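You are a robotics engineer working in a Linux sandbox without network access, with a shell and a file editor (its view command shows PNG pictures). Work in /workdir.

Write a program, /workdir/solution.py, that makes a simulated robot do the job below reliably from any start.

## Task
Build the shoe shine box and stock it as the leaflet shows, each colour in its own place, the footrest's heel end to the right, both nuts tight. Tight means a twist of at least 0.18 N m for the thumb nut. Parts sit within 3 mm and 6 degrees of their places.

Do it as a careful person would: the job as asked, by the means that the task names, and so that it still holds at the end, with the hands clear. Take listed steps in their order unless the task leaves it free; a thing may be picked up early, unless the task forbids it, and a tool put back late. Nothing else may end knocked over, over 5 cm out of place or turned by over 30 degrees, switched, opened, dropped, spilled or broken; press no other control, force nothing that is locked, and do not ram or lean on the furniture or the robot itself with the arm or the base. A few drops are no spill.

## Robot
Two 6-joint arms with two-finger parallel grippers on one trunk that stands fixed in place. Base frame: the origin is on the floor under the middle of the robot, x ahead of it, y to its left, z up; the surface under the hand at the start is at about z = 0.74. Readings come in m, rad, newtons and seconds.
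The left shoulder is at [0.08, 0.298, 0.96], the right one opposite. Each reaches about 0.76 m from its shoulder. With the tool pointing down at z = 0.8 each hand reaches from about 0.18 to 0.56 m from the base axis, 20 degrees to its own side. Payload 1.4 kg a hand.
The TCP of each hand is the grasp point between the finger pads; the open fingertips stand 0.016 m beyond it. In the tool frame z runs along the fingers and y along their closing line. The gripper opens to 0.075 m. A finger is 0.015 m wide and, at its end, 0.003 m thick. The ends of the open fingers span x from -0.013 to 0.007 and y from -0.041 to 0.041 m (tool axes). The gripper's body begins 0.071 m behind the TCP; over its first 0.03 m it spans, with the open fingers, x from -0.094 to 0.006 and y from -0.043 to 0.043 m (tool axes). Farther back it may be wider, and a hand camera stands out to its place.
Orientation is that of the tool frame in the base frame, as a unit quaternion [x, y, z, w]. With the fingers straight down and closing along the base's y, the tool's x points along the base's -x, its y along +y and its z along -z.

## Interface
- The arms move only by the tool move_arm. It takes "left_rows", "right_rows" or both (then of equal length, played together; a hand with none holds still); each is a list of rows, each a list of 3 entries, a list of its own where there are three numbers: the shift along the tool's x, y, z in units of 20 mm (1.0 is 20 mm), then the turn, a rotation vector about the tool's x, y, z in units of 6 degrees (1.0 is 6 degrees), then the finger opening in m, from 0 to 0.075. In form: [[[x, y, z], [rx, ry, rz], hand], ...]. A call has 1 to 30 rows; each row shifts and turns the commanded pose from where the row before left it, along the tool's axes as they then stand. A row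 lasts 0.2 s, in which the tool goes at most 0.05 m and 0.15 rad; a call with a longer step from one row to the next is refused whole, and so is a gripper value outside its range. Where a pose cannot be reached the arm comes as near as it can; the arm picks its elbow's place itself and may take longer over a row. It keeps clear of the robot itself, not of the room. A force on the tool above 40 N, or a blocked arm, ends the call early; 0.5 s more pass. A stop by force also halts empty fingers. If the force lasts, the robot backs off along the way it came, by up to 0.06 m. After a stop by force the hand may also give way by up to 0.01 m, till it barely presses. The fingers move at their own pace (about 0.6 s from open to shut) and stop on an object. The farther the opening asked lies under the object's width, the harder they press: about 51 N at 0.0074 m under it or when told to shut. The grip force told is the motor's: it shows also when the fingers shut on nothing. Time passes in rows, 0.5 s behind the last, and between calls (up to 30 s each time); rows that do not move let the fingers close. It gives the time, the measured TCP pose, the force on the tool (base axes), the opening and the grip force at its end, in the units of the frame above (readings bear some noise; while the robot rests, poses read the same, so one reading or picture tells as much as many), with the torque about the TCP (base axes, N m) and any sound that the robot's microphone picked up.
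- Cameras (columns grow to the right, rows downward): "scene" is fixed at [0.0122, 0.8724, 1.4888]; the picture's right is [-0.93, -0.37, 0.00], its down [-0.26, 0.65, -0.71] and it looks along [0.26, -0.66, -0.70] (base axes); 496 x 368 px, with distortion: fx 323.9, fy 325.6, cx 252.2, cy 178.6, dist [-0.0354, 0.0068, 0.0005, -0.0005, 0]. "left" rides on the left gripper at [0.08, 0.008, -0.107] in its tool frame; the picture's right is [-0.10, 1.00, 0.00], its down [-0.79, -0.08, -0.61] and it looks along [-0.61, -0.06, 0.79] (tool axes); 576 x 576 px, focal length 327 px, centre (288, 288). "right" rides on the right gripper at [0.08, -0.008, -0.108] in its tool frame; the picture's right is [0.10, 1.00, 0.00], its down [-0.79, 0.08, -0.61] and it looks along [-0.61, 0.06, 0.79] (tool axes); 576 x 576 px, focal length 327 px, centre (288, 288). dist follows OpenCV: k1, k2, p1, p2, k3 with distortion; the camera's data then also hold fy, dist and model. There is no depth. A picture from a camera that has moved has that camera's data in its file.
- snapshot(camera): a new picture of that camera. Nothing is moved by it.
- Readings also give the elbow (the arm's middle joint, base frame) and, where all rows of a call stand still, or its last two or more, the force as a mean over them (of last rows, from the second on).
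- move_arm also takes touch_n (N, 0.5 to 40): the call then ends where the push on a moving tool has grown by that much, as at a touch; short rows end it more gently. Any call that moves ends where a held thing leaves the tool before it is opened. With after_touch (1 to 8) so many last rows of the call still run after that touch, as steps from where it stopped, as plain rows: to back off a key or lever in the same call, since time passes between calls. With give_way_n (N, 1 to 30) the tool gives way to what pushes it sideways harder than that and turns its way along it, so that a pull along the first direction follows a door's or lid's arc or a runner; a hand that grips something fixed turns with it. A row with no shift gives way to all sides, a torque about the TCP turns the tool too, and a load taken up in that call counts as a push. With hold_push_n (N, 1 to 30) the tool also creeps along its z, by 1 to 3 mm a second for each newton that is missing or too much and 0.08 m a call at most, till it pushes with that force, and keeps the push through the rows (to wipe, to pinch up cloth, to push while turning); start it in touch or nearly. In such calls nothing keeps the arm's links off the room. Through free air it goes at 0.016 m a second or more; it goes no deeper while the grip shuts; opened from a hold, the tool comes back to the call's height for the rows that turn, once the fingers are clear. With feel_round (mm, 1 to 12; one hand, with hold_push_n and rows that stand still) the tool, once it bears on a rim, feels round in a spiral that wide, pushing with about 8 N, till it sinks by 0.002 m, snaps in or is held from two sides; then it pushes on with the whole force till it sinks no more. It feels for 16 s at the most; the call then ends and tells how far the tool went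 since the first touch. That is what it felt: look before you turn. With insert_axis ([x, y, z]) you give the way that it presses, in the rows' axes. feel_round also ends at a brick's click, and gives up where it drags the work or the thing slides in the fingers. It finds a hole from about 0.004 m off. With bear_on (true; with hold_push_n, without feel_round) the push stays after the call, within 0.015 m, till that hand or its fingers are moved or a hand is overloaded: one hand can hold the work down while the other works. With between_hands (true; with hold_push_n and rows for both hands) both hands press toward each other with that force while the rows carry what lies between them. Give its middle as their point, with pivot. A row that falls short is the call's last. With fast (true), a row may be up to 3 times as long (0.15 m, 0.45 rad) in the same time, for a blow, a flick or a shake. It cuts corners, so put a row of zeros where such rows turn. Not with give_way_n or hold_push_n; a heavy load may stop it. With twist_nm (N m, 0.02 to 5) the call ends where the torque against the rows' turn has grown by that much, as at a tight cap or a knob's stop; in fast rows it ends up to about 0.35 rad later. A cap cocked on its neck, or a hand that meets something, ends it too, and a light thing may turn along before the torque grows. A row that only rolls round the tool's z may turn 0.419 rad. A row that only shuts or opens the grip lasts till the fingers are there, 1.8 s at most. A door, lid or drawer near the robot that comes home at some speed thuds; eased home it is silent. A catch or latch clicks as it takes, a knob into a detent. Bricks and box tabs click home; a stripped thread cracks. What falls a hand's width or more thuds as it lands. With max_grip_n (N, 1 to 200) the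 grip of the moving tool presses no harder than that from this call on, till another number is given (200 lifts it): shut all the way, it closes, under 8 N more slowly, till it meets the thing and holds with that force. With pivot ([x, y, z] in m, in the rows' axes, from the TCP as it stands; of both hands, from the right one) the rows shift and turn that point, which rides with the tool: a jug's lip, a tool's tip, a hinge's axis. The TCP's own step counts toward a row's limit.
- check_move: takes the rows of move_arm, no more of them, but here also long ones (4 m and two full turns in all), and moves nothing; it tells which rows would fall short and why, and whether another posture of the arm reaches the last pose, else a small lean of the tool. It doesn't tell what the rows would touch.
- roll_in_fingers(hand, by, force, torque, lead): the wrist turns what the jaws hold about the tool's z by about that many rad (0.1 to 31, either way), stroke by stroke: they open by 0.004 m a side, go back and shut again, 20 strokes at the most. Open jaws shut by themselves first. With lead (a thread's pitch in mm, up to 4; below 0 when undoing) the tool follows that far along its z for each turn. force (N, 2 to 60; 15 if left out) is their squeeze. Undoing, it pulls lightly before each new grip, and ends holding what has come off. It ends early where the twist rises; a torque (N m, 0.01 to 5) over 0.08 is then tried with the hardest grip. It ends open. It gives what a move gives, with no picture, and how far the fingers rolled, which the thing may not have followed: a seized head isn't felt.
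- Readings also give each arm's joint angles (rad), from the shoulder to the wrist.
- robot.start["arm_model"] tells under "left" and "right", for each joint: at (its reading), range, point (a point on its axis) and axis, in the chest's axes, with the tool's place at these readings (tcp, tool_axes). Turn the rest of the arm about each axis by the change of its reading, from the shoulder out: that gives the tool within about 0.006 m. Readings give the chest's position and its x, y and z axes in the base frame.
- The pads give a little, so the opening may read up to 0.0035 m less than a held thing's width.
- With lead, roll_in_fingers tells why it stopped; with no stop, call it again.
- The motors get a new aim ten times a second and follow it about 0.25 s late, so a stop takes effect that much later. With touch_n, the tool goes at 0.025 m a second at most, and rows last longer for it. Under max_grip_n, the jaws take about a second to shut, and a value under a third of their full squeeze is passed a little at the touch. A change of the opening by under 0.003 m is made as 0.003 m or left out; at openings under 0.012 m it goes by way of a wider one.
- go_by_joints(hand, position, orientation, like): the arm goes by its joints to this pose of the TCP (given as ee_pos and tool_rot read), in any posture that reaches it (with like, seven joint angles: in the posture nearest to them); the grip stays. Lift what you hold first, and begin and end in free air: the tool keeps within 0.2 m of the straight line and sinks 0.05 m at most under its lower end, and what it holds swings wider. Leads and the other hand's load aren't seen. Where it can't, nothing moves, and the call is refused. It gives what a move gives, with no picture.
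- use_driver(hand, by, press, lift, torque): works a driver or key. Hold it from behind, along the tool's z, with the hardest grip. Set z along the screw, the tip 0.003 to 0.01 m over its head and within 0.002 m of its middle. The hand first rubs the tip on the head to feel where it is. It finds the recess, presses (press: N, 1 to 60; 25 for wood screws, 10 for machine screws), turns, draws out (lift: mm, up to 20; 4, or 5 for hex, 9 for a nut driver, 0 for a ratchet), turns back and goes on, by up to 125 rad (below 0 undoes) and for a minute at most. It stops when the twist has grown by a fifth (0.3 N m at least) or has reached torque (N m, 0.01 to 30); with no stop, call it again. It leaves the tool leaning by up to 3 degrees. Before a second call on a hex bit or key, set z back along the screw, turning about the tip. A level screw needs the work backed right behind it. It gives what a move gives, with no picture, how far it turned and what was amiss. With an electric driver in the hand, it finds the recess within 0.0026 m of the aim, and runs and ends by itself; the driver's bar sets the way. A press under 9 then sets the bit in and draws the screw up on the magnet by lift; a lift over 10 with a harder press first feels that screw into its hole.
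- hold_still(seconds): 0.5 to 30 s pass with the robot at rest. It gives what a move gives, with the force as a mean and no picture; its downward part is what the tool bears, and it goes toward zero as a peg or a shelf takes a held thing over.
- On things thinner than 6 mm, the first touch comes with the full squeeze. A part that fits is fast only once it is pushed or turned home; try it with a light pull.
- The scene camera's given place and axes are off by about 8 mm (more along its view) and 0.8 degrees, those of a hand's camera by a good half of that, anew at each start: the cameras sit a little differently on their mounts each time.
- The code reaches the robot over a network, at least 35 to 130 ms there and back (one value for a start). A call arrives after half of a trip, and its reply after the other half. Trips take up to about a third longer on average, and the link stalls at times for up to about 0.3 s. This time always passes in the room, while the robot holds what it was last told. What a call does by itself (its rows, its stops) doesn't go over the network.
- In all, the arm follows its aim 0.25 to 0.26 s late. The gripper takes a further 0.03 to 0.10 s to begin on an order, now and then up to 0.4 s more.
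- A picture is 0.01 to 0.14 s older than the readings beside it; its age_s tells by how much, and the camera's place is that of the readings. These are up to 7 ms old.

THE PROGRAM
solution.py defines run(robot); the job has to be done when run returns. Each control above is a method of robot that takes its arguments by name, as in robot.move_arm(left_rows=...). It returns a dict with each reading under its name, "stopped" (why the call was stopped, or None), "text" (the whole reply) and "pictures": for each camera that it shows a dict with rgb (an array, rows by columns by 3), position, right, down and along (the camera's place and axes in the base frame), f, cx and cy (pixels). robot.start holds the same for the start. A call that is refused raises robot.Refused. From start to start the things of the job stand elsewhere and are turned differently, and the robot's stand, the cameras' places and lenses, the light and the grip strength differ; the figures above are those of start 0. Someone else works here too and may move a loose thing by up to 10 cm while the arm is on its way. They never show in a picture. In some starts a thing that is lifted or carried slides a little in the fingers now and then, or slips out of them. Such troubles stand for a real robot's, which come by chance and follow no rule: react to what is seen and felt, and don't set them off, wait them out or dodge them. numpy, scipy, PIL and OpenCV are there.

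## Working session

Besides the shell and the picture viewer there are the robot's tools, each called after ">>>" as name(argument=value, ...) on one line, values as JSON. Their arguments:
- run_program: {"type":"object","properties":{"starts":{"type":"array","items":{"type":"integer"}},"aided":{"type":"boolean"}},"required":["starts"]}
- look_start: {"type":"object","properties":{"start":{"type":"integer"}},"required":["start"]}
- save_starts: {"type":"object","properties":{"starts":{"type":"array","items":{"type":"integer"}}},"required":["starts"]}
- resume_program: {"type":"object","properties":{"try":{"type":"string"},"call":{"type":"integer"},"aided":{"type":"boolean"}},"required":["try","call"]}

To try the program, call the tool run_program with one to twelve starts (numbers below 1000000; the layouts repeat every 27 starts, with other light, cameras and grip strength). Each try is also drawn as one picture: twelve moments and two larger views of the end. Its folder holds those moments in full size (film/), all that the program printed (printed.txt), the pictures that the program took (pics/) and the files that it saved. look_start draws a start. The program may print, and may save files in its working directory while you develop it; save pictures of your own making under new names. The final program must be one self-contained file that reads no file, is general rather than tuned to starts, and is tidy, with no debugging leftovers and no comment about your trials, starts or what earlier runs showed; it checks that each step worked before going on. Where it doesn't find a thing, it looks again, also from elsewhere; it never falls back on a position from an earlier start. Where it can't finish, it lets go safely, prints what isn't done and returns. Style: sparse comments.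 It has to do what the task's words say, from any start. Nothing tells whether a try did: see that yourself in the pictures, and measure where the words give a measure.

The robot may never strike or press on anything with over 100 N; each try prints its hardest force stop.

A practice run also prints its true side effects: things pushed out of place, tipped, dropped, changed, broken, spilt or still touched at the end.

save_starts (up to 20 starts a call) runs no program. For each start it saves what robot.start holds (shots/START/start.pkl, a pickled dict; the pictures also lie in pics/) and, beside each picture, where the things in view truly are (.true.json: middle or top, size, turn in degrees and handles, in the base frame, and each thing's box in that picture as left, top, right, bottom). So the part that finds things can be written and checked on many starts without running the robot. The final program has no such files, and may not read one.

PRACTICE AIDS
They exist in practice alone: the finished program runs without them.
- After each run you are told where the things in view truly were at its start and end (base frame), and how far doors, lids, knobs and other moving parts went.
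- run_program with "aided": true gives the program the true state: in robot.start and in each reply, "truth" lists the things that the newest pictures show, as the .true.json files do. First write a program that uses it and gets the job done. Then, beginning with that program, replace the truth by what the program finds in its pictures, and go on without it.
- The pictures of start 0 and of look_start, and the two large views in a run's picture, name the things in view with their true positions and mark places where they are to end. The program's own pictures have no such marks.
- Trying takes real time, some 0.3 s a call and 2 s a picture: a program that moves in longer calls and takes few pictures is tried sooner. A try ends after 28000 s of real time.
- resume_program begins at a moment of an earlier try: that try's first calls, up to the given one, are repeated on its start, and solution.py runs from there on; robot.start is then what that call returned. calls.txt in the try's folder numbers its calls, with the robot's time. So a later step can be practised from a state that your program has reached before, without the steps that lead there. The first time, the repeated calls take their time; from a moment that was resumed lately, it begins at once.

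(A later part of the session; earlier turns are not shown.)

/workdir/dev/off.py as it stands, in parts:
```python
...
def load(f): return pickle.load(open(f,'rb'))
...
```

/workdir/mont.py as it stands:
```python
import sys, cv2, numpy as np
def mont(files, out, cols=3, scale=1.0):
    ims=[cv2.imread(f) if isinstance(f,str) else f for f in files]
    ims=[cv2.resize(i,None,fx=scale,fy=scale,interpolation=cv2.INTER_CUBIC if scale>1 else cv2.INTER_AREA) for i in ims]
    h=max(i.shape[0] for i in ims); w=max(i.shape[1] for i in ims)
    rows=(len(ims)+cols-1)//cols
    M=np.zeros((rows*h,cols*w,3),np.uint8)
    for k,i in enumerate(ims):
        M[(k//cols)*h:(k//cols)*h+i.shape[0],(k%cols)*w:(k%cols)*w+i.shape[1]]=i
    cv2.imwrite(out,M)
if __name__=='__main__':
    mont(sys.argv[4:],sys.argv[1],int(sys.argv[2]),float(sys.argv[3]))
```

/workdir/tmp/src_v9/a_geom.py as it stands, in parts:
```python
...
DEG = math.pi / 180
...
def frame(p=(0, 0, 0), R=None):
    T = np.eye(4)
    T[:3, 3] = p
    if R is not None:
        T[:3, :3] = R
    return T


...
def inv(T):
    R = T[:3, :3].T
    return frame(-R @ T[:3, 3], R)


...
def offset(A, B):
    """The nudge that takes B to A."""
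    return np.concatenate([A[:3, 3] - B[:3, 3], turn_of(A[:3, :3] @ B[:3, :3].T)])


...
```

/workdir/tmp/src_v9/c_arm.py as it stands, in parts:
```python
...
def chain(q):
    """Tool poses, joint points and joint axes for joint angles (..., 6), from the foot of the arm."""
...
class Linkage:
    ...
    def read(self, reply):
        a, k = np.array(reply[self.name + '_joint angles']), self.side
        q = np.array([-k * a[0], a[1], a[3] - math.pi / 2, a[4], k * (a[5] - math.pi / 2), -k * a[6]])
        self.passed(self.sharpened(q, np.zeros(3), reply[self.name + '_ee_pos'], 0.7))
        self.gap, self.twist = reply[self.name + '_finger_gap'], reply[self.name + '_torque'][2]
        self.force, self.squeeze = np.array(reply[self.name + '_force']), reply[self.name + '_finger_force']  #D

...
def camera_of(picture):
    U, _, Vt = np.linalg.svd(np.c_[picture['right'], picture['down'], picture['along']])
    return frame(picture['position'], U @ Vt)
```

View /workdir/tmp/a.png

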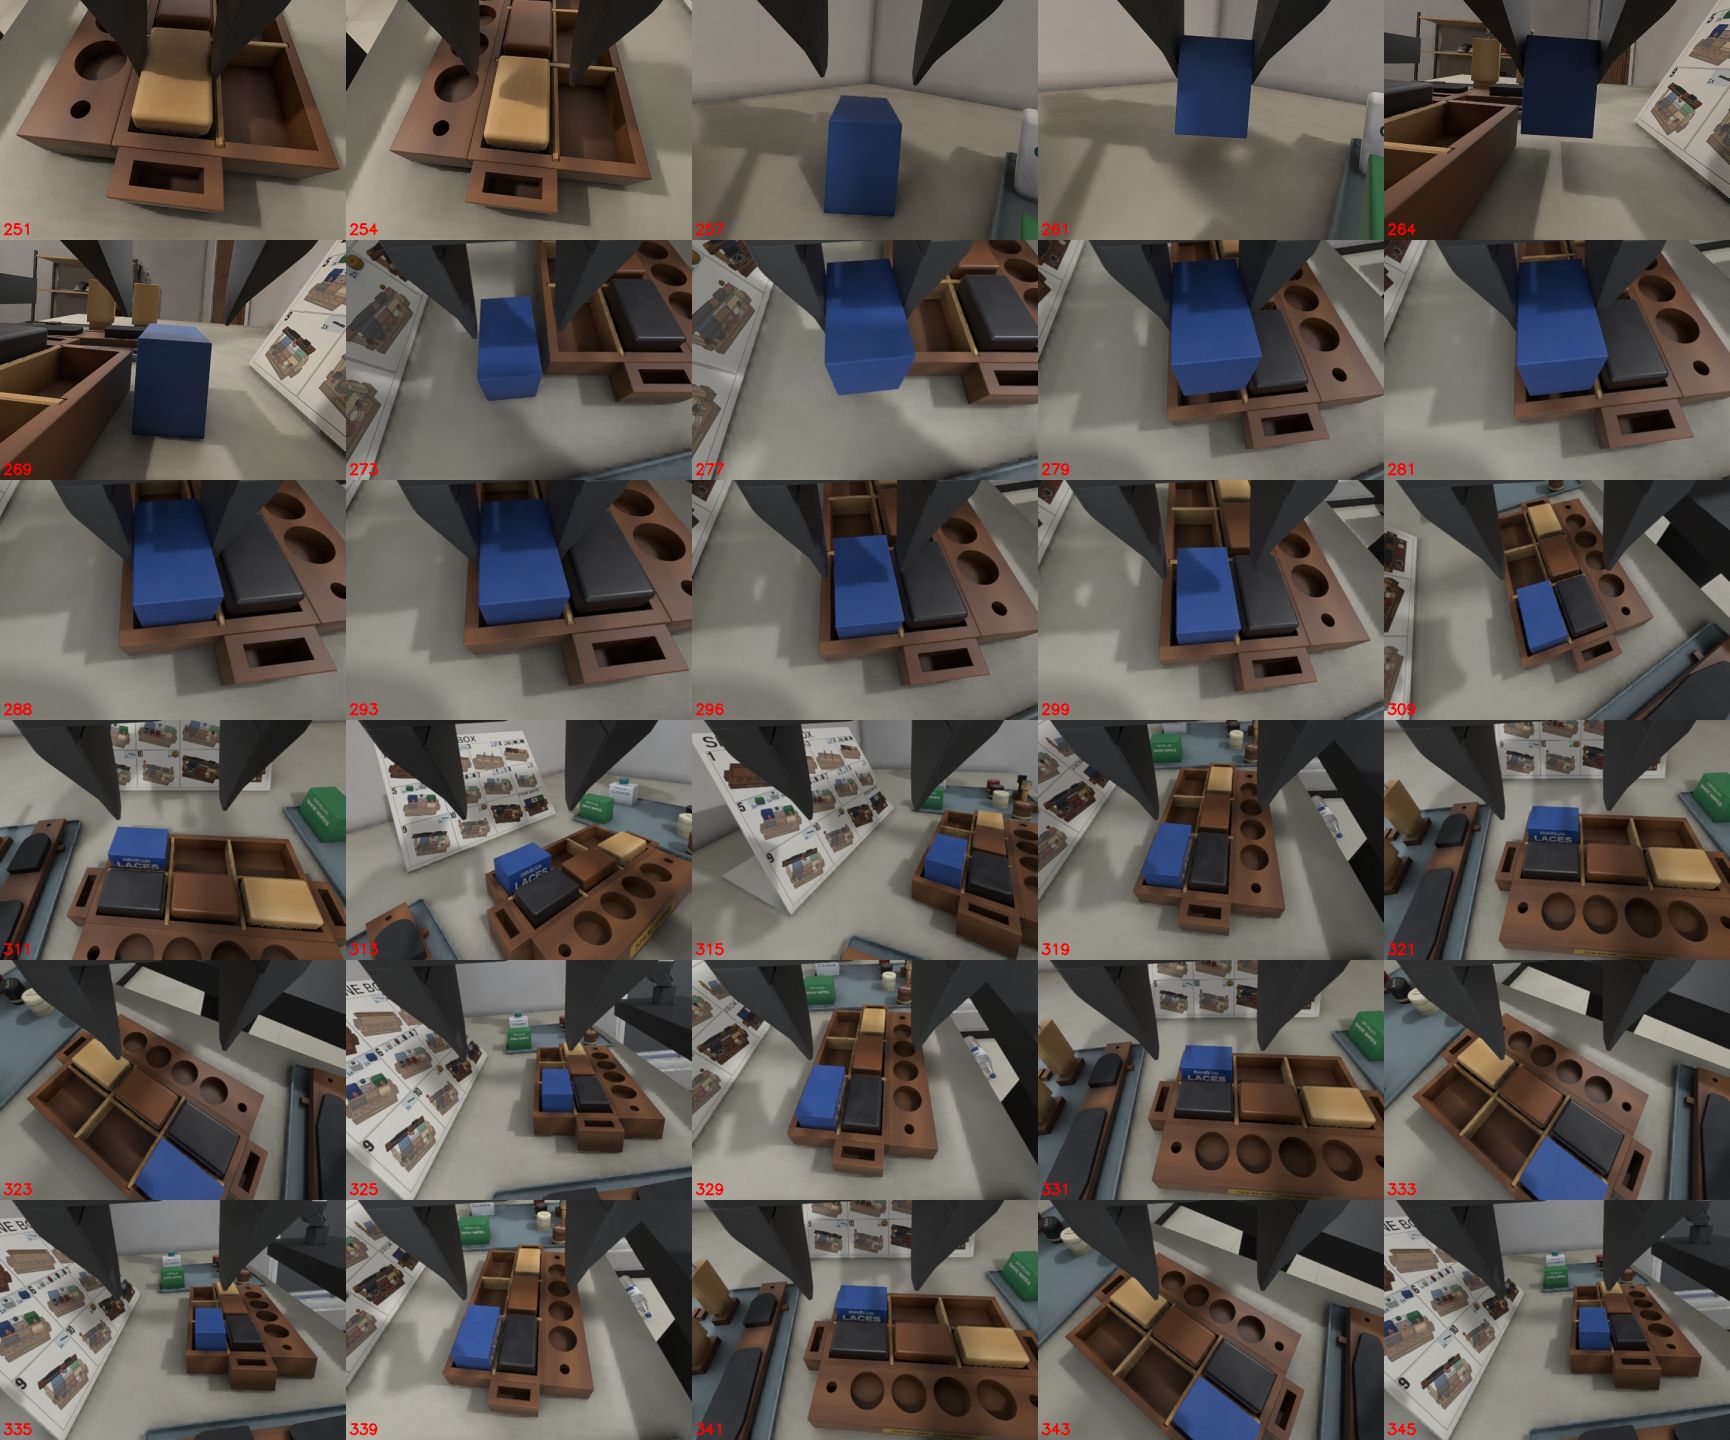

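```bash
cd /workdir; sed -n 55,400p src/f_world.py
```

```text
WEIGHTS = {'footrest': 1.8, 'flask': 1.4, 'upright': 0.6, 'brush': 0.5, 'jar': 0.5, 'carton': 0.4}
Grips = namedtuple('Grips', 'grasps widths costs')
TIP = 15.4 * MM


class Part(Thing):
    def __init__(self, kind, colour=None):
        make, self.folds, self.squeeze, holds = KINDS[kind]
        super().__init__(f'{colour} {kind}' if colour else kind, make(), COLOURS.get((kind, colour)))
        self.kind, self.weight, self.seat, self.last, self.tight = kind, WEIGHTS.get(kind, 0.1), None, None, False
        self.holds, self.misses, self.unsure, self.stayed = [], [], False, False
        self.twins = np.array([flat(0, 0, 0, 2 * math.pi * k / self.folds) for k in range(self.folds)])
        rows = [(flat(0, 0, z * MM, yaw * DEG) @ tool_down(x * MM, y * MM, 0, 0, tilt) @ frame(-PAD * EZ), width * MM,
                 cost + 0.5 * (tilt / 40) ** 2 + 0.003 * abs(tilt))
                for x, y, z, yaw, width, cost in holds for tilt in TILTS]
        self.usual = Grips(*map(np.array, zip(*rows)))
        for x, z, k, width, depth in PINCHES.get(kind, ()):
            for side, angle in itertools.product((1, -1)[:1 + (self.folds != ROUND)], range(0, 360, 15)):
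                across = np.eye(3)[k] * side
                ahead = turn(across * angle * DEG) @ np.eye(3)[k - 1]
                rows.append((frame((x * MM, 0, z * MM), np.c_[cross(across, ahead), across, ahead]) @ frame((depth * MM - TIP) * EZ), width * MM, 0.8))
        self.spare = Grips(*map(np.array, zip(*rows)))

    @property
    def upright(self):
        return self.pose[2, 2] > 0.97

    @property
    def holder(self):
        return self.parent if isinstance(self.parent, Arm) else None

    def lengthwise(self, pose):
        """How far a long part may be mistaken along itself."""
        slip = np.r_[pose[:3, 0], 0, 0, 0] * 0.08 * self.shape.hi[0]
        return np.outer(slip, slip)

    def doubt(self, across, up, tilt, yaw):
        return spread(across, up, tilt, 0 if self.folds == ROUND and self.local is not None and self.upright else yaw)


def cell_of(points):
    return tuple(np.clip(np.rint((points[..., k] + at) / 0.004), 0, n - 1).astype(np.int32) for k, at, n in zip((1, 0), (0.8, 0), MAP))


def make_kit():
    return ([Part('footrest'), Part('flask')] + [Part(*key) for key in COLOURS if key[0] != 'dauber']
            + [Part(kind) for kind in ('upright', 'nut') * 2 + ('long divider',) + ('short divider',) * 2]
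            + [Part('dauber', colour) for colour in ('natural', 'black')])


class World:
    """The robot, the things around it and what the pictures tell of them."""

    CELL = 0.005

    def __init__(self, robot):
        self.robot = robot
        self.left, self.right = self.arms = [Arm(name, self) for name in ('left', 'right')]
        self.box, self.leaflet = Part('box'), Thing('leaflet', make_leaflet())
        self.trays = [Thing('parts tray', make_tray(123, PARTS_HOLDERS)), Thing('stock tray', make_tray(138, STOCK_HOLDERS))]
        self.parts = make_kit()
        self.things = [self.box, self.leaflet] + self.trays + self.parts
        self.belief = Belief(self.arms, self.things + [arm.hand for arm in self.arms])

    def call(self, control, **arguments):
        reply = getattr(self.robot, control)(**arguments)
        for arm in self.arms:
            arm.read(reply)
        return reply

    def other(self, arm):
        return self.right if arm is self.left else self.left

    def known(self, *but):
        return [t for t in self.things if t.local is not None and t not in but]

    @property
    def cargo(self):
        return [p for p in self.parts if p.parent is self.box]

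    def put(self, thing, pose, covariance, parent=None):
        thing.parent, thing.local = parent, inv(parent.pose) @ pose if parent else pose
        R = np.kron(np.eye(2), parent.pose[:3, :3] if parent else np.eye(3))
        self.belief.reset(thing.span, R.T @ covariance @ R)

    def loosen(self, thing, covariance):
        R = np.kron(np.eye(2), thing.parent.pose[:3, :3] if thing.parent else np.eye(3))
        self.belief.widen(thing.span, R.T @ covariance @ R)

    def picture(self, arm, strained=False):
        picture = self.robot.snapshot(camera=arm.name)['pictures'][arm.name]
        arm.q = arm.sharpened(arm.q, arm.mount[:3, 3], picture['position'], 0.4)
        self.belief.shake(arm, 2.5 if strained else 1)
        return View(arm, picture, [(shape, pose, -6 * MM) for shape, pose in self.other(arm).bodies()])

    def screens(self, thing):
        bodies = [(t.shape, t.pose, 0.25 * MM) for t in self.known(thing)]
        return lambda view: bodies + view.robot(thing is not view.arm.hand)

    def match(self, view, thing, slack=0):
        view.refresh()
        A, S = self.belief.relative(view, thing)
        return A, Match([view], thing.shape, thing.pose, S + slack, self.screens(thing))

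    def track(self, view, thing, least=0.55, slack=None):
        """Fit a thing in a picture and learn from it; None where too little of it is in view."""
        A, match = self.match(view, thing)
        if not match.enough:
            return None
        for extra, bar in () if slack is None else ((slack, least + 0.05), (slack + thing.doubt(8, 0, 0, 1), 0.72)):
            if match.quality < least + 0.2 or match.surprise > 16:
                wider = self.match(view, thing, extra)[1]
                if wider.quality > max(bar, match.quality + 0.03 - 0.003 * match.surprise):
                    self.loosen(thing, extra)
                    match = wider
        log('track', view.arm.name, thing.name, f'q {match.quality:.2f} n {match.count:.0f} s {match.surprise:.0f}', match.nudge * 1e3)
        if match.quality < least or match.surprise > 45:
            return False
        keep = np.eye(6)
        if thing in self.parts:
            # The size of a small thing in the picture tells little of its distance.
            ray = np.r_[apply(thing.pose, thing.shape.middle) - view.eye, 0, 0, 0]
            ray *= norm(ray) / view.f / thing.shape.reach * (2 if thing.holder else 1)
            keep -= np.outer(match.H @ ray, ray) / (1 + ray @ match.H @ ray)
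        self.belief.absorb(A, keep @ match.H, keep @ match.g)
        view.refresh()
        return True

    def touch(self, thing, base, point):
        """Learn that the thing's underside rests on this point of the base."""
        point, size, H = apply(base.pose, point), len(self.belief.P), np.diag([0, 0, 1 / 0.0003, 0, 0, 0]) ** 2
        self.belief.absorb(thing.sway(point, size) - base.sway(point, size), H, H[2] * apply(inv(thing.pose), point)[2])

    def refit(self, view, thing, starts, S, handicap=lambda pose: 0):
        """Move the thing to where it fits best near one of the starts, if that is clearly better than where it is."""
        stay = self.match(view, thing)[1]
        if stay.quality > 0.85 or not stay.enough:
            return False

        def beats(fit):
            gain = 0.12 if thing.kind in DIVIDERS else 0.07 + 0.6 / math.sqrt(fit.count + 1)
            return fit.quality - handicap(fit.pose) > max(0.5, stay.quality + gain) and fit.count > 0.4 * stay.count

        fits = [Match([view], thing.shape, T, S, self.screens(thing)) for T in starts]
        fits = [m for m in fits if beats(m) and not self.collides(thing, m.pose)]
        if fits:
            best = max(fits, key=lambda m: m.quality * m.count / (m.count + 8) - handicap(m.pose))
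            log('REFIT', thing.name, f'q {stay.quality:.2f} -> {best.quality:.2f}', offset(best.pose, thing.pose) * 1e3)
            self.put(thing, best.pose, S * 0.2, thing.parent)
        return bool(fits)

    def ground(self, xy):
        on_tray = [np.all(np.abs(apply(inv(t.pose), (*xy, TABLE))[:2]) < t.shape.hi[:2]) for t in self.trays if t.local is not None]
        return TRAY if any(on_tray) else TABLE

    def relief(self, *but):
        """The height of what stands on the table, cell by cell."""
        top = np.full(MAP, TABLE, np.float32)
        for hull in sorted((apply(t.pose, h) for t in self.known(*but) if not isinstance(t.parent, Arm) for h in t.shape.hulls),
                           key=lambda h: h[:, 2].max()):
            cv2.fillConvexPoly(top, cv2.convexHull(np.stack(cell_of(hull)[::-1], 1)), float(hull[:, 2].max()))
        return top

    def floor_plan(self, *but, front=-0.19):
        """A function that tells how far points of the table top are from its edges and from all that stands on it."""
        free = (self.relief(*but) < TRAY + 0.003).astype(np.uint8)
        for xs, ys in (((front, -2), (-2, 2)), ((-2, 2), (-0.62, -2))):
            beyond = apply(self.aisle, [(x, y, 0) for x in xs for y in ys])
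            cv2.fillConvexPoly(free, cv2.convexHull(np.rint((beyond[:, :2] + (0, 0.8)) / 0.004).astype(np.int32)), 0)
        gaps = cv2.distanceTransform(free, cv2.DIST_L2, 5) * 0.004
        return lambda points: gaps[cell_of(points)]

    def layers(self, thing, views, corner, size):
        """A function that gives, for each level, how much the views agree on the thing's colours in each cell."""
        evidence = [v.evidence(thing, self.known(thing, *self.trays)) for v in views]

        @cache
        def layer(level):
            total = sum(v.on_plane(e, shifted(corner, level * 0.004 * EZ), self.CELL, size) for v, e in zip(views, evidence))
            return np.pad(np.exp((total[..., 0] - 0.06 * len(views)) / (total[..., 1] + 0.05 * len(views))) - 0.2, 50)
        return layer

    def tumbles(self, part, views, around, reach, most):
        """Like guesses, for a part that may lie any way up on whatever stands around a point."""
        rng, top, n = np.random.default_rng(len(views)), self.relief(part), int((2.5 * reach + part.shape.reach) / self.CELL)
        corner = flat(*(around[:2] - n * self.CELL), TABLE)
        layer = self.layers(part, views, corner, (2 * n, 2 * n))
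        volume = np.array([layer(k) for k in range(55)])
        skin, inside, halo = (p - part.shape.middle for p in (part.shape.skin[:70], part.shape.probes[0], part.shape.halo))

        def mean(points):
            i, j, k = np.moveaxis(np.rint((points - corner[:3, 3]) / (self.CELL, self.CELL, 0.004)).astype(int) + (50, 50, 0), -1, 0)
            return (volume[np.clip(k, 0, 54), np.clip(j, 0, 2 * n + 99), np.clip(i, 0, 2 * n + 99)] * (k >= 0)).mean(1)

        count = 20000
        faces = np.array([about(0, a * math.pi / 2) for a in (0, 0, 1, 2, 3)] + [about(1, a * math.pi / 2) for a in (1, 3)])
        rest, lean = faces[rng.integers(7, size=count)], rng.normal(size=(count, 3)) * rng.choice([0, 0, 0.15, 0.45], (count, 1))
        lean[:, 2] = rng.uniform(-math.pi, math.pi, count)
        xy = around[:2] + rng.normal(size=(count, 2)) * reach * rng.choice([0.4, 1], (count, 1))
        for step in (0.012, 0.008, 0.005, 0.003, 0):
            T = np.tile(np.eye(4), (len(xy), 1, 1))
            T[:, :2, 3], T[:, :3, :3] = xy, about(2, lean[:, 2]) @ about(1, lean[:, 1]) @ about(0, lean[:, 0]) @ rest
            points = carried(T, skin)
            T[:, 2, 3] = (top[cell_of(points)] - points[..., 2]).max(1)
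            points = carried(T, inside)
            scores = mean(points) - 0.6 * mean(carried(T, halo)) - 0.04 * np.linalg.norm(xy - around[:2], axis=1) / reach
            scores -= 0.03 * np.minimum(np.abs(lean[:, :2]).sum(1) / 0.1, 1)
            marks = np.c_[points.mean(1), points.std(1), 0.015 * T[:, 2, 2]]
            order, kept = np.argsort(-scores)[:3000], []
            while len(order) and len(kept) < (150 if step else most):
                kept.append(order[0])
                order = order[np.linalg.norm(marks[order] - marks[order[0]], axis=1) > 0.009]
            if step:
                k = np.repeat(kept, 40)
                noise = rng.normal(size=(len(k), 5)) * step * (np.arange(len(k)) % 40 > 0)[:, None]
                noise[:, 2:4] *= rng.random((len(k), 1)) < 0.5
                xy, lean, rest = xy[k] + noise[:, :2], lean[k] + noise[:, 2:] / part.shape.reach, rest[k]
        return [(float(scores[k]), T[k] @ frame(-part.shape.middle)) for k in kept]

    def guesses(self, thing, views, rests, yaws, window, most):
        """Poses at which the pictures have the thing's colours, the likeliest first."""
        origin, x0, x1, y0, y1 = window
        corner = flat(*apply(origin, (x0, y0, 0))[:2], 0, yaw_of(origin))
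        size = int((x1 - x0) / self.CELL), int((y1 - y0) / self.CELL)
        layer = self.layers(thing, views, corner, size)

        def mean(points):
            cells = np.rint(points / (self.CELL, self.CELL, 0.004)).astype(int) + (50, 50, 0)
            return sum(layer(k)[j:j + size[1], i:i + size[0]] for i, j, k in cells) / len(cells)

        inside, beside = thing.shape.probes
        poses = [flat(0, 0, 0, yaw) @ rest for rest in rests for yaw in yaws]
        scores = np.array([mean(apply(T, inside)) - 0.8 * mean(apply(T, beside)) for T in poses])
        middles = np.array([apply(T, thing.shape.middle) for T in poses])
        corners = np.array([apply(T, inside) for T in poses]) - middles[:, None]
        found = []
        while len(found) < most and scores.max() > 0.06:
            k, j, i = np.unravel_index(scores.argmax(), scores.shape)
            found.append((float(scores[k, j, i]), corner @ shifted(poses[k], (i * self.CELL, j * self.CELL, 0))))
            apart = [np.linalg.norm(corners - corners[k] * (s, s, 1), axis=2).max(1) for s in (1, -1)[:1 + (thing.folds > 1)]]
            for n in np.flatnonzero(np.min(apart, 0) < 0.5 * thing.shape.reach):
                u, v = np.rint((middles[k, :2] - middles[n, :2]) / self.CELL).astype(int) + (i, j)
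                cv2.circle(scores[n], (int(u), int(v)), int(2 + thing.shape.reach / 0.025), 0, -1)
        return found

    def tint(self, thing, pose, views, paint=None):
        """From 0 to 1, how well the thing's surface would have its colours at this pose."""
        screens = self.screens(thing)
        found = [v.likeness(paint or thing.paint_of(p))[pixels] for v in views
                 for p, pixels in v.patches(thing.shape, pose, screens(v)) if not paint or p == 'own']
        found = np.concatenate(found + [np.zeros(3)])
        return float(found.mean())

    def right_way_up(self, carton, pose, views):
        """The pose or its upside-down twin, whichever has the carton's white print on the upper half."""
        spots, screens = MM * np.array(list(itertools.product(range(-24, 25, 3), (-24.6, 24.6), range(35, 54, 2)))), self.screens(carton)

        def paleness(T):
            points, colours = apply(T, spots), [np.ones((20, 3))]
            for view in self.best_views(carton, pose, views, 6):
                seen = points[view.sees(points, screens(view) + [(carton.shape, T, 0)])]
                colours.append(view.light[tuple(np.rint(view.project(seen)).astype(int).T[::-1])] + 1e-6)
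            return np.mean(np.vstack(colours).min(1) / np.vstack(colours).max(1)) + 0.02 * T[2, 2]

        return max(pose, pose @ frame(2 * carton.shape.middle, about(0, math.pi)), key=paleness)

    def grounded(self, part, pose, views):
        """Fit a lying part anew on the ground, level if that will do, unless it lies on something."""
        middle, k = apply(pose, part.shape.middle), np.abs(pose[2, :3]).argmax()
        level = frame(middle, turn(cross(pose[:3, k] * np.sign(pose[2, k]), EZ))) @ frame(-middle) @ pose
        lifts = [max(self.ground(p[:2]) - p[2] for p in apply(T, part.shape.skin[:100])) for T in (level, pose)]
        if lifts[1] < -0.003:
            return pose
        fits = [Match(self.best_views(part, pose, views, 4), part.shape, raised(T, lift), spread(5, 0.3, 0.3, 2) + part.lengthwise(T), self.screens(part))
                for T, lift in zip((level, pose), lifts)]
        log('grounded', np.array(lifts) * 1e3, [f'{m.quality:.2f}' for m in fits])
        return fits[int(fits[1].quality > fits[0].quality + 0.08)].pose

    def best_views(self, thing, pose, views, most):
        screens, points = self.screens(thing), apply(pose, thing.shape.probes[0])
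        worth = [v.sees(points, screens(v)).mean() ** 2 / norm(v.eye - pose[:3, 3]) for v in views]
        return [views[k] for k in np.argsort(worth)[::-1][:most] if worth[k] > 0.2]

    def collides(self, thing, pose):
        points = apply(pose, thing.shape.skin)
        return any(t.shape.buries(apply(inv(t.pose), points)).mean() > 0.08 for t in self.known(thing))

    def find(self, part, views, window, around=None, reach=0.0):
        """Search the pictures for a part that stands in the window or lies around a point; tells whether it was found."""
        part.parent = part.local = None
        size, turns = norm(part.shape.hi[:2]), part.folds != ROUND
        steps = 2 * int(math.pi * size / part.folds / 0.008) + 2 if turns else 1
        rest = flat(0, 0, TRAY + (0.008 if part.kind == 'footrest' else 0.001))
        standing = self.guesses(part, views, [rest], np.arange(steps) * 2 * math.pi / part.folds / steps, window, 9)
        searches = [(standing, spread(4, 2.5, 1.2, turns * min(14, 0.4 / size)))]
        if reach:
            searches.append((self.tumbles(part, views, around, reach, 16), spread(4, 3, *[min(9, 0.3 / part.shape.reach)] * 2)))
        best = 0.28, None
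        for leads, S in searches:
            bar = -1
            for score, pose in leads:
                if score < bar:
                    break
                near, M = self.best_views(part, pose, views, 4), moved_to(pose[:3, 3], apply(pose, part.shape.middle))
                match = Match(near, part.shape, pose, M @ S @ M.T + part.lengthwise(pose), self.screens(part))
                if match.count < 15 or self.collides(part, match.pose):
                    continue
                tint = self.tint(part, match.pose, near)
                merit = min(match.quality, match.quality ** 2 / 0.6) * tint ** 0.6 * (0.8 + 0.4 * score) * match.count / (match.count + 10)
                # The leaflet's print is easily taken for a part in front of it.
                merit *= min(1, 0.5 + 6 * self.leaflet.shape.distance(apply(inv(self.leaflet.pose) @ match.pose, part.shape.skin)).mean())
                log('find', part.name, f'{score:.2f} q {match.quality:.2f} n {match.count:.0f} tint {tint:.2f} m {merit:.2f}', match.pose[:3, 3] * 1e3, match.pose[:3, 2], yaw_of(match.pose) / DEG)
                if merit > best[0] + 0.02 * (leads is not standing):
                    best, bar = (merit, match.pose), score * (merit + 0.15) * (leads is standing)
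        if best[1] is not None:
            pose = best[1] if best[1][2, 2] > 0.97 else self.grounded(part, best[1], views)
            pose = self.right_way_up(part, pose, views) if part.kind == 'carton' else pose
            self.put(part, pose, spread(1.5, 1, 1, 2 * (turns or pose[2, 2] < 0.97)))
        return best[1] is not None

    def find_near(self, part, views, around, reach):
        return self.find(part, views, (frame(around), *(-0.07 - 2 * reach, 0.07 + 2 * reach) * 2), around, reach)

    def recheck(self, part, views):
        """Fit a resting part anew in several pictures; tells whether it is still there."""
        near = self.best_views(part, part.pose, views, 4)
        stay, moved = (Match(near, part.shape, part.pose, part.doubt(k, 0.4 * k, 0.5 * k, k), self.screens(part)) for k in (0.8, 2.5))
        if moved.count > 60 and moved.quality > max(0.55, stay.quality + 0.25):
            self.put(part, moved.pose, part.doubt(0.7, 0.7, 0.7, 0.7), part.parent)
        log('RECHECK', part.name, f'{stay.quality:.2f} {moved.quality:.2f} n {stay.count:.0f}', offset(moved.pose, stay.pose) * 1e3)
        return max(stay.quality, moved.quality - 0.2) >= 0.35 or stay.count <= 30

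    def revisit(self, views, things):
        """Learn from earlier pictures, those that are surest of their place first."""
        now, left = [(arm.q, arm.slack) for arm in self.arms], list(views)

        def recall(view):
            view.arm.q, view.arm.slack = view.q, view.slack
            self.belief.shake(view.arm)
            view.refresh()
            return sum(view.sees(apply(t.pose, t.shape.probes[0]), view.robot()).mean() ** 2 / np.trace(self.belief.relative(view, t)[1][:3, :3])
                       for t in things if t not in self.parts)

        while left:
            view = max(left, key=recall)
            left.remove(view)
```

```bash
cd /workdir; grep -n "def " src/g_plan.py; sed -n '/def hand_fit/,/def swings/p' src/g_plan.py; sed -n '/^class Linkage/,$p' src/c_arm.py
```

```text
20:def least_gap(points, radii, bodies, cap=0.03):
38:def skewed(tools, lean, yaw):
48:def opening_for(width, gap, skew):
53:def lookout_grid():
63:def make_zone(radius_mm, height_mm):
70:def make_unseen():
80:def make_fence():
90:    def solids(self, *but):
94:    def obstacles(self, arm, *but):
98:    def clearance(self, arm, angles, bodies, gap=None):
109:    def lifted(self, arm, angles, height):
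115:    def route(self, arm, goal, wary=(), margin=0.022):
120:        def shortfall(vias):
126:        def candidates():
147:    def lookout(self, arm, points, views, near, face=None):
168:        def unhidden(k):
174:    def hand_fit(self, arm, part, grips, pose, gap, skews=SQUARE, gone=()):
196:    def free_spots(self, part):
205:    def choices(self, part):
212:    def ease(self, part, pose, gone=()):
217:    def blocker(self, part, end):
221:        def fewest(pose, works):
232:    def swings(self, part):
244:    def pusher(self, arm, part, bodies, poses, spots, faces):
269:    def stretch(self, pose):
273:    def farness(self, part, pose):
276:    def plan_push(self, part, gone=()):
278:        def worth(pose):
295:    def drawer(self, arm, part, bodies, gaps):
305:        def inside(points):
323:    def roomy_spots(self, part):
329:    def lying_spots(self, part):
334:    def plan(self, part, end, stops, direct=True):
344:        def first_leg(pose, spot):
354:        def second_leg(spot):
358:        def reached(arm, poses, grasps):
387:    def handover(self, giver, part, grips, picks, skews, ends):
416:    def box_berth(self):
431:    def box_path(self, goal, gaps):
449:    def box_grip(self, path):
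    def hand_fit(self, arm, part, grips, pose, gap, skews=SQUARE, gone=()):
        """For each of the grips, how well it suits the part at this pose (below zero: not at all), and with which skew and twin."""
        square = pose @ part.twins[:, None] @ grips.grasps
        tools = np.array([skewed(square, *skew) for skew in skews])
        room = np.minimum(arm.solve(tools)[1], arm.solve(raised(tools, 0.03))[1] + 0.03)
        least_room, least_free = (0.02, -0.0015) if part.holder or self.daring else (0.05, 0.0009)
        merit = np.where((room > least_room) & (np.abs(square[..., 2, 1]) < 0.7), 0.3 + np.minimum(room, 0.3), -1.0)
        bodies = self.solids(part, *gone) + [(part.shape, pose)] * (len(grips.widths) > 1)
        for k, (lean, yaw) in enumerate(skews):
            for width in np.unique(grips.widths):
                balls = hand_balls(round(opening_for(width, gap, (lean, yaw)) / MM))
                for height, worth in ((0, 70), (0.01, 20), (0.035, 20)):
                    ok = (merit[k] > 0) & (grips.widths == width)
                    if ok.any():
                        free = least_gap(carried(raised(tools[k][ok], height), balls[:, :3]), balls[:, 3] * 1.06, bodies, 0.006)
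                        merit[k][ok] = np.where(free > least_free, merit[k][ok] + free * worth, -1)
            merit[k] *= 1 - 0.012 * math.hypot(lean, yaw) - 0.001 * (lean ** 2 + yaw ** 2)
        for miss in part.misses:
            merit[np.linalg.norm(tools[..., :3, 3] - miss, axis=-1) < 0.012] *= 0.6
        merit = merit.reshape(-1, len(grips.widths))
        return (merit.max(0), *np.divmod(merit.argmax(0), part.folds))

    def free_spots(self, part):
        """Poses in which the part can stand clear of everything else."""
        gaps, skin = self.floor_plan(part), part.shape.skin
        yaws = np.arange(0, 2 * math.pi / part.folds - 0.01, math.pi / 6)
        poses = np.array([flat(x, y, 0, yaw) for x in np.arange(0.24, 0.64, 0.02) for y in np.arange(-0.5, 0.51, 0.02) for yaw in yaws])
        poses = poses[gaps(carried(poses, skin[:60])).min(1) > 0.014]
        poses[:, 2, 3] = [self.ground(xy) for xy in poses[:, :2, 3]]
        return poses

    def choices(self, part):
        """The grips and skews with which the part may be taken as it lies."""
        if part.holder:
            return Grips(inv(part.local)[None], np.array([part.holder.gap]), np.zeros(1)), SQUARE
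        skews = SQUARE if part.folds == ROUND and part.upright else WIDE if self.daring else SLIGHT
        return part.usual if part.upright and not self.daring else part.spare, skews

    def ease(self, part, pose, gone=()):
        """How well a hand can take the part at this pose; below zero: not at all."""
        grips, skews = self.choices(part)
        return max(self.hand_fit(arm, part, grips, pose, PICK_GAP, skews, gone)[0].max() for arm in self.arms)

    def blocker(self, part, end):
        """A part that has to be set aside before a hand can take or push this one, or put it at the end."""
        movable = [p for p in self.known(part) if p in self.parts and (p.seat is None or p.kind in STOCK)]

        def fewest(pose, works):
            middle = apply(pose, part.shape.middle)
            near = sorted(movable, key=lambda p: np.linalg.norm(apply(p.pose, p.shape.skin) - middle - 0.03 * EZ, axis=1).min())[:4]
            return next((gone for n in range(3) for gone in itertools.combinations(near, n) if works(gone)), None)

        gone = fewest(part.pose, lambda gone: self.ease(part, part.pose, gone) > 0)
        if gone is None:
            gone = fewest(part.pose, lambda gone: self.plan_push(part, gone))
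        gone = gone or fewest(end, lambda gone: any(self.hand_fit(arm, part, part.usual, end, FREE_GAP, SQUARE, gone)[0].max() > 0 for arm in self.arms))
        return gone[0] if gone else None

    def swings(self, part):
class Linkage:
    """One arm's readings, and the errors that lie between them and where the hand truly is."""

    OFFSET, JITTER, SLACK, SAG, FOOT, MOUNT = (slice(a, b) for a, b in zip((0, 6, 12, 18, 24, 30), range(6, 37, 6)))
    USUAL = MM * np.array([0] * 12 + [-2.8, -0.8, -0.2, -0.5, -1.2, -1.3] + [0, 0.6, 0, 6, 14, 0]
                          + [0, 0, 0, 2, -14, 0] + [0] * 6)
    SPREAD = MM * np.array([30] * 6 + [0.8, 0.7, 0.7, 0.9, 1.1, 1.3] + [1.5, 1, 1, 1, 1, 1] + [0, 1, 1.5, 5, 8, 0]
                           + [7, 7, 7, 7, 7, 0] + [5, 5, 5, 11, 11, 11])

    def __init__(self, name, start):
        self.name, self.side = name, 1 if name == 'left' else -1
        self.foot = frame(np.round(start['chest position'], 3) + (0.06, 0.3 * self.side, 0))
        self.errors, self.slack, self.q = self.USUAL.copy(), np.zeros(6), None
        self.read(start)
        self.mount = inv(self.foot @ chain(self.q)[0]) @ camera_of(start['pictures'][name])

    def read(self, reply):
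        a, k = np.array(reply[self.name + '_joint angles']), self.side
        q = np.array([-k * a[0], a[1], a[3] - math.pi / 2, a[4], k * (a[5] - math.pi / 2), -k * a[6]])
        self.passed(self.sharpened(q, np.zeros(3), reply[self.name + '_ee_pos'], 0.7))
        self.gap, self.twist = reply[self.name + '_finger_gap'], reply[self.name + '_torque'][2]
        self.force, self.squeeze = np.array(reply[self.name + '_force']), reply[self.name + '_finger_force']  #D

    def passed(self, q):
        if self.q is not None:
            self.slack = np.clip(self.slack + (q - self.q) / np.maximum(-self.errors[self.SLACK], 1.5 * MM), -1, 1)
        self.q = q

    def sharpened(self, q, point, position, trust):
        """Joint angles made finer by the position read for a point of the hand."""
        T, points, axes = chain(q)
        at = apply(T, point)
        J = cross(axes, at - points).T
        return q + J.T @ np.linalg.solve(J @ J.T + (0.15 / trust) ** 2 * np.eye(3), position - self.foot[:3, 3] - at)

    def bent(self, q, slack):
        e = self.errors
        return e[self.OFFSET] + e[self.JITTER] + e[self.SLACK] * slack + e[self.SAG] * gravity(*chain(q))

    @property
    def stand(self):
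        return nudged(self.foot, self.errors[self.FOOT])

    @property
    def lens(self):
        return nudged(self.mount, self.errors[self.MOUNT])

    @property
    def angles(self):
        return self.q + self.bent(self.q, self.slack)

    @property
    def pose(self):
        return self.stand @ chain(self.angles)[0]

    def nudge(self, d):
        self.errors += d

    def rates(self, point):
        """How a thing riding on the hand at this point moves with the joints."""
        stand, (_, points, axes) = self.stand, chain(self.angles)
        axes = axes @ stand[:3, :3].T
        return np.vstack([cross(axes, point - apply(stand, points)).T, axes.T])

    def sway(self, point, size, camera=False):
        """How it moves with the unknowns."""
        stand, T, J, torque = self.stand, self.pose, self.rates(point), gravity(*chain(self.angles))
        mount = moved_to(point, apply(T, self.lens[:3, 3])) @ np.kron(np.eye(2), T[:3, :3])
        A = np.zeros((6, size))
        A[:, self.span] = np.hstack([J, J, J * self.slack, J * torque, moved_to(point, stand[:3, 3]), mount * camera])
        return A


def camera_of(picture):
    U, _, Vt = np.linalg.svd(np.c_[picture['right'], picture['down'], picture['along']])
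    return frame(picture['position'], U @ Vt)
```

```bash
cd /workdir; cat tmp/shift.py | cut -c1-220; cat runs/036_start116/printed.txt | cut -c1-200 | head -50; ls -t tmp/*.py | head -12
```

```text
def run(robot):
    watchdog(900)
    job = Job(Spy(robot)); arm = job.left; out = []
    for a in job.arms: a.anchor()
    job.right.glide([job.right.solve(tool_down(0.42, -0.2, 0.98, 50, 30))[0]])
    for k, q in enumerate([(-25, -3, 15, 60, 0, 20), (-25, 27, -20, 72, 0, 96), (-25, 38, -33, 70, 0, 96), (-25, 51, -29, 60, -1, 96), (-25, 58, -42, 66, -1, 96), None, (-25, 62, -40, 60, -1, 96), (-25, 51, -29, 60, -1, 
        if q: arm.glide([np.array(q) * DEG])
        r = job.robot.hold_still(seconds=0.5 if q else 10)
        pics = {}
        for c in ('left', 'right', 'scene'):
            s = job.robot.snapshot(camera=c); pics[c] = s['pictures'][c]
        box = [t for t in job.robot.truth if 'box' in str(t)][:1]
        print(k, q, r['left_ee_pos'], r['chest position'], r['left_force'], str(box)[:110])
        out.append((arm.q, pics))
    pickle.dump(out, open('shift.pk', 'wb'))
0 (-25, -3, 15, 60, 0, 20) [0.3321, 0.1885, 0.9917] [0.0, 0.0001, 0.96] [0.4, -0.4, 0.2] [{'name': 'shine box', 'centre': [0.481, 0.002, 0.76], 'size': [0.332, 0.194, 0.04], 'yaw': -8.0, 'tilt': 0, '
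1 (-25, 27, -20, 72, 0, 96) [0.4771, 0.1534, 0.9904] [0.0, 0.0001, 0.96] [-2.7, 1.1, -1.4] [{'name': 'shine box', 'centre': [0.481, 0.002, 0.76], 'size': [0.332, 0.194, 0.04], 'yaw': -8.0, 'tilt': 0, 
2 (-25, 38, -33, 70, 0, 96) [0.532, 0.1282, 0.9787] [0.0, 0.0001, 0.96] [-1.3, 0.8, -1.3] [{'name': 'shine box', 'centre': [0.481, 0.002, 0.76], 'size': [0.332, 0.194, 0.04], 'yaw': -8.0, 'tilt': 0, '
3 (-25, 51, -29, 60, -1, 96) [0.5416, 0.1196, 0.8542] [0.0, 0.0001, 0.96] [-2.4, 0.8, -0.2] [{'name': 'shine box', 'centre': [0.481, 0.002, 0.76], 'size': [0.332, 0.194, 0.04], 'yaw': -8.0, 'tilt': 0,
4 (-25, 58, -42, 66, -1, 96) [0.5628, 0.11, 0.8562] [0.0, 0.0001, 0.96] [2.7, -0.1, 0.4] [{'name': 'shine box', 'centre': [0.481, 0.002, 0.76], 'size': [0.332, 0.194, 0.04], 'yaw': -8.0, 'tilt': 0, '
5 None [0.5628, 0.11, 0.8562] [0.0, 0.0001, 0.96] [1.7, -1.1, 0.3] [{'name': 'shine box', 'centre': [0.481, 0.002, 0.76], 'size': [0.332, 0.194, 0.04], 'yaw': -8.0, 'tilt': 0, '
6 (-25, 62, -40, 60, -1, 96) [0.5679, 0.1075, 0.8155] [0.0, 0.0001, 0.96] [-4.1, 1.4, -1.1] [{'name': 'shine box', 'centre': [0.481, 0.002, 0.76], 'size': [0.332, 0.194, 0.04], 'yaw': -8.0, 'tilt': 0,
7 (-25, 51, -29, 60, -1, 0) [0.4797, 0.0991, 0.8459] [0.0, 0.0001, 0.96] [-0.4, -0.2, -0.5] [{'name': 'shine box', 'centre': [0.481, 0.002, 0.76], 'size': [0.332, 0.194, 0.04], 'yaw': -8.0, 'tilt': 0,
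8 (-25, -3, 15, 60, 0, 20) [0.3313, 0.1876, 0.9918] [0.0, 0.0001, 0.96] [0.3, -0.9, -1.1] [{'name': 'shine box', 'centre': [0.481, 0.002, 0.76], 'size': [0.332, 0.194, 0.04], 'yaw': -8.0, 'tilt': 0, '
tmp/final_v9.py
tmp/final.py
tmp/r6b.py
tmp/r6.py
tmp/r7.py
tmp/shift.py
tmp/r5.py
tmp/e1.py
tmp/r4.py
tmp/drawtest.py
tmp/r3.py
tmp/r2.py
```

```bash
cd /workdir; export OMP_NUM_THREADS=1 OPENBLAS_NUM_THREADS=1; cat dev/off.py | cut -c1-200; cat tmp/r6b.py | cut -c1-220; cat > tmp/s1.py <<'EOF'
exec(open('/workdir/dev/off.py').read())
out=pickle.load(open('/workdir/runs/036_start116/shift.pk','rb'))
foot=frame((0.06,0.3,0.96)); m0=None
for q,p in out:
    m=inv(foot@chain(q)[0])@camera_of(p['left']); m0=m if m0 is None else m0
    print(np.round(q/DEG,1), np.round(offset(m,m0)*1e3,1))
EOF
python3 tmp/s1.py
```

```text
import sys,pickle,glob,time,os
sys.path.insert(0,'/workdir')
for _f in sorted(glob.glob('/workdir/src/[a-y]_*.py')): exec(compile(open(_f).read(),_f,'exec'))
np.set_printoptions(precision=2,suppress=True,linewidth=200)
from mont import mont
def load(f): return pickle.load(open(f,'rb'))
def paint(view,bodies,scale=1,box=None,others=(),gamma=1):
    im=view.rgb[:,:,::-1]
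    if gamma!=1: im=(255*(im/255.)**gamma).astype(np.uint8)
    im=cv2.resize(im,None,fx=scale,fy=scale,interpolation=cv2.INTER_CUBIC)
    for sh,T in bodies:
        o=Outline(view,sh,T,list(others)+[(s,P,.25*MM) for s,P in bodies if P is not T])
        if o.count:
            for p in o.uv: cv2.circle(im,tuple(((p+.5)*scale*16-8).astype(int).tolist()),8 if scale<2 else 12,(0,255,0),-1,cv2.LINE_AA,4)
    if box: x0,y0,x1,y1=box;im=im[::-1,::-1][int(y0*scale):int(y1*scale),int(x0*scale):int(x1*scale)][::-1,::-1]
    return np.ascontiguousarray(im[::-1,::-1])
VERBOSE=True
def log(*a):
    if VERBOSE: print(*[(f'{x:.1f}' if isinstance(x,float) else (np.round(x,1) if isinstance(x,np.ndarray) else x)) for x in a])
class Fake:
    def __init__(s,start): s.start=start;s.next=None
    def snapshot(s,camera): return s.next
class _U(pickle.Unpickler):
    def persistent_load(s,k): return None if k=='robot' else globals()[k]
def _fat(s,d): s.__dict__.update(d);s.light=cv2.GaussianBlur(LINEAR[s.rgb],(0,0),.7)
View.__setstate__=_fat
Shape.bores=[]
def restore(path): return _U(open(path,'rb')).load()[1]
def last(n,name): return sorted(glob.glob(f'/workdir/runs/*_start{n}/{name}'))[-1]
import json
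def pic(run,call):
    d=sorted(glob.glob('/workdir/runs/'+run+'*'))[0];fs=sorted((f for f in glob.glob(d+'/pics/*.png') if 'scene' not in f),key=lambda f:int(f.split('/')[-1].split('_')[0]))
    calls=[int(l.split()[0]) for l in open(d+'/calls.txt') if 'snapshot' in l]
    f=fs[len(fs)-len(calls)+calls.index(call)]
    j=json.load(open(f[:-4]+'.json')); j['rgb']=cv2.imread(f)[:,:,::-1].copy(); j['name']=f.split('_')[-1][:-4]
    return j
def view_at(job,run,call):
    """Rebuilds the View of a snapshot call, setting the arm's joints from the camera's pose."""
    j=pic(run,call); arm=job.left if j['name']=='left' else job.right
    arm.q=solve_chain(inv(arm.foot)@camera_of(j)@inv(arm.mount))[0]
    job.robot=Fake(None); job.robot.next={'pictures':{arm.name:j}}
    return job.picture(arm)
def snaps(run):
    d=sorted(glob.glob('/workdir/runs/'+run+'*'))[0]
    return [int(l.split()[0]) for l in open(d+'/calls.txt') if 'snapshot' in l]
import traceback
def excuse():
    e=sys.exc_info()[1]
    return str(e) if isinstance(e,Trouble) else traceback.format_exc()
def at(run,call):
    """The job as it stood at a snapshot, with that view."""
    d=sorted(glob.glob('/workdir/runs/'+run+'*'))[0]; job=restore(d+'/box.pk'); f=open(d+'/states.pk','rb')
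    while True:
        c,name,arms,things,P=pickle.load(f)
        if c>=call: break
    job.belief.P=P; all_=job.arms+job.things
    for a,r in zip(job.arms,arms): a.q,a.slack,a.errors,a.gap,a.opening=r; a.held=None; a.aim=a.q
    for t,(n,col,loc,par,seat) in zip(job.things,things):
        t.name,t.colour,t.local,t.parent,t.seat=n,col,loc,None if par is None else all_[par],seat
        if par is not None and par<2: all_[par].held=t
        if isinstance(t,Part): g=Part(t.kind); t.holds=[t.local]; t.unsure=False; t.usual,t.spare,t.shape,t.weight=g.usual,g.spare,g.shape,g.weight
    arm=job.left if name=='left' else job.right
    return job,View(arm,pic(run,c),[(s,T,-6*MM) for s,T in job.other(arm).bodies()])
def layouts():
    L={}
    for f in sorted(glob.glob('/workdir/runs/*/box.pk')):
        r=f.split('/')[-2]; L[int(r.split('start')[1])%27]=r
    return dict(sorted(L.items()))
def zoom(job,v,things,point,w=125,h=80,scale=3,gamma=.7):
    H,W=v.rgb.shape[:2]; cu=v.project(np.array([point]))[0]
    x=int(np.clip(W-cu[0],w,W-w));y=int(np.clip(H-cu[1],h,H-h))
    return paint(v,[(p.shape,p.pose) for p in things],scale,(x-w,y-h,x+w,y+h),[(t.shape,t.pose,.25*MM) for t in job.known(*things)],gamma=gamma)
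Part.misses=[]

Part.stayed=False
exec(open('/workdir/dev/off.py').read())
out=pickle.load(open('/workdir/runs/036_start116/shift.pk','rb'))
job=restore('/workdir/runs/035_start116/box.pk'); ims=[]
job.right.q=job.right.solve(tool_down(0.42, -0.2, 0.98, 50, 30))[0]
from scipy.optimize import least_squares
C=camera_of(out[0][1]['right']); job.right.q=solve_chain(inv(job.right.foot)@C@inv(job.right.mount))[0]

for k in (3,4,6):
    q,pics=out[k]; job.left.q=q; v=View(job.right,pics['right'],[]); H,W=v.rgb.shape[:2]
    u=v.project(job.left.pose[None,:3,3])[0]; x,y=int(W-u[0]),int(H-u[1]); print(norm(job.left.pose[:3,3]-v.eye)/v.f*1e3,'mm/px')
    ims.append(paint(v,[(make_hand(75),job.left.pose)],4,(x-60,y-50,x+60,y+30),gamma=.55))
mont(ims,'/workdir/tmp/a.png',3,1)
[-25.1  -3.4  15.1  59.7  -0.1  19.6] [0. 0. 0. 0. 0. 0.]
[-25.1  26.9 -19.9  72.1   0.1  96.1] [ 0.2 -0.3 -0.2  0.1 -0.4 -0.5]
[-25.   37.8 -33.1  69.7   0.1  96.4] [ 0.3 -0.  -0.2  0.3 -0.5  0.6]
[-25.1  50.7 -28.9  60.1  -1.   95.9] [-0.1 -0.2 -0.3  0.6 -0.2  0.5]
[-25.1  57.8 -42.6  66.2  -1.   96. ] [ 0.1 -0.2  0.2  2.1  0.1 -0.7]
[-25.1  57.8 -42.6  66.2  -1.   96. ] [ 0.1 -0.3  0.2  2.1  0.1 -0.7]
[-25.   61.3 -39.9  60.1  -1.   96. ] [-0.1 -0.  -0.   0.7  0.4 -0.5]
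[-25.1  51.  -28.9  59.8  -1.2  -0.1] [-0.  -0.1 -0.2  0.5  1.2  1.3]
[-25.5  -3.2  14.8  60.1   0.   20. ] [-0.1  0.  -0.1 -0.   0.1 -0. ]
```

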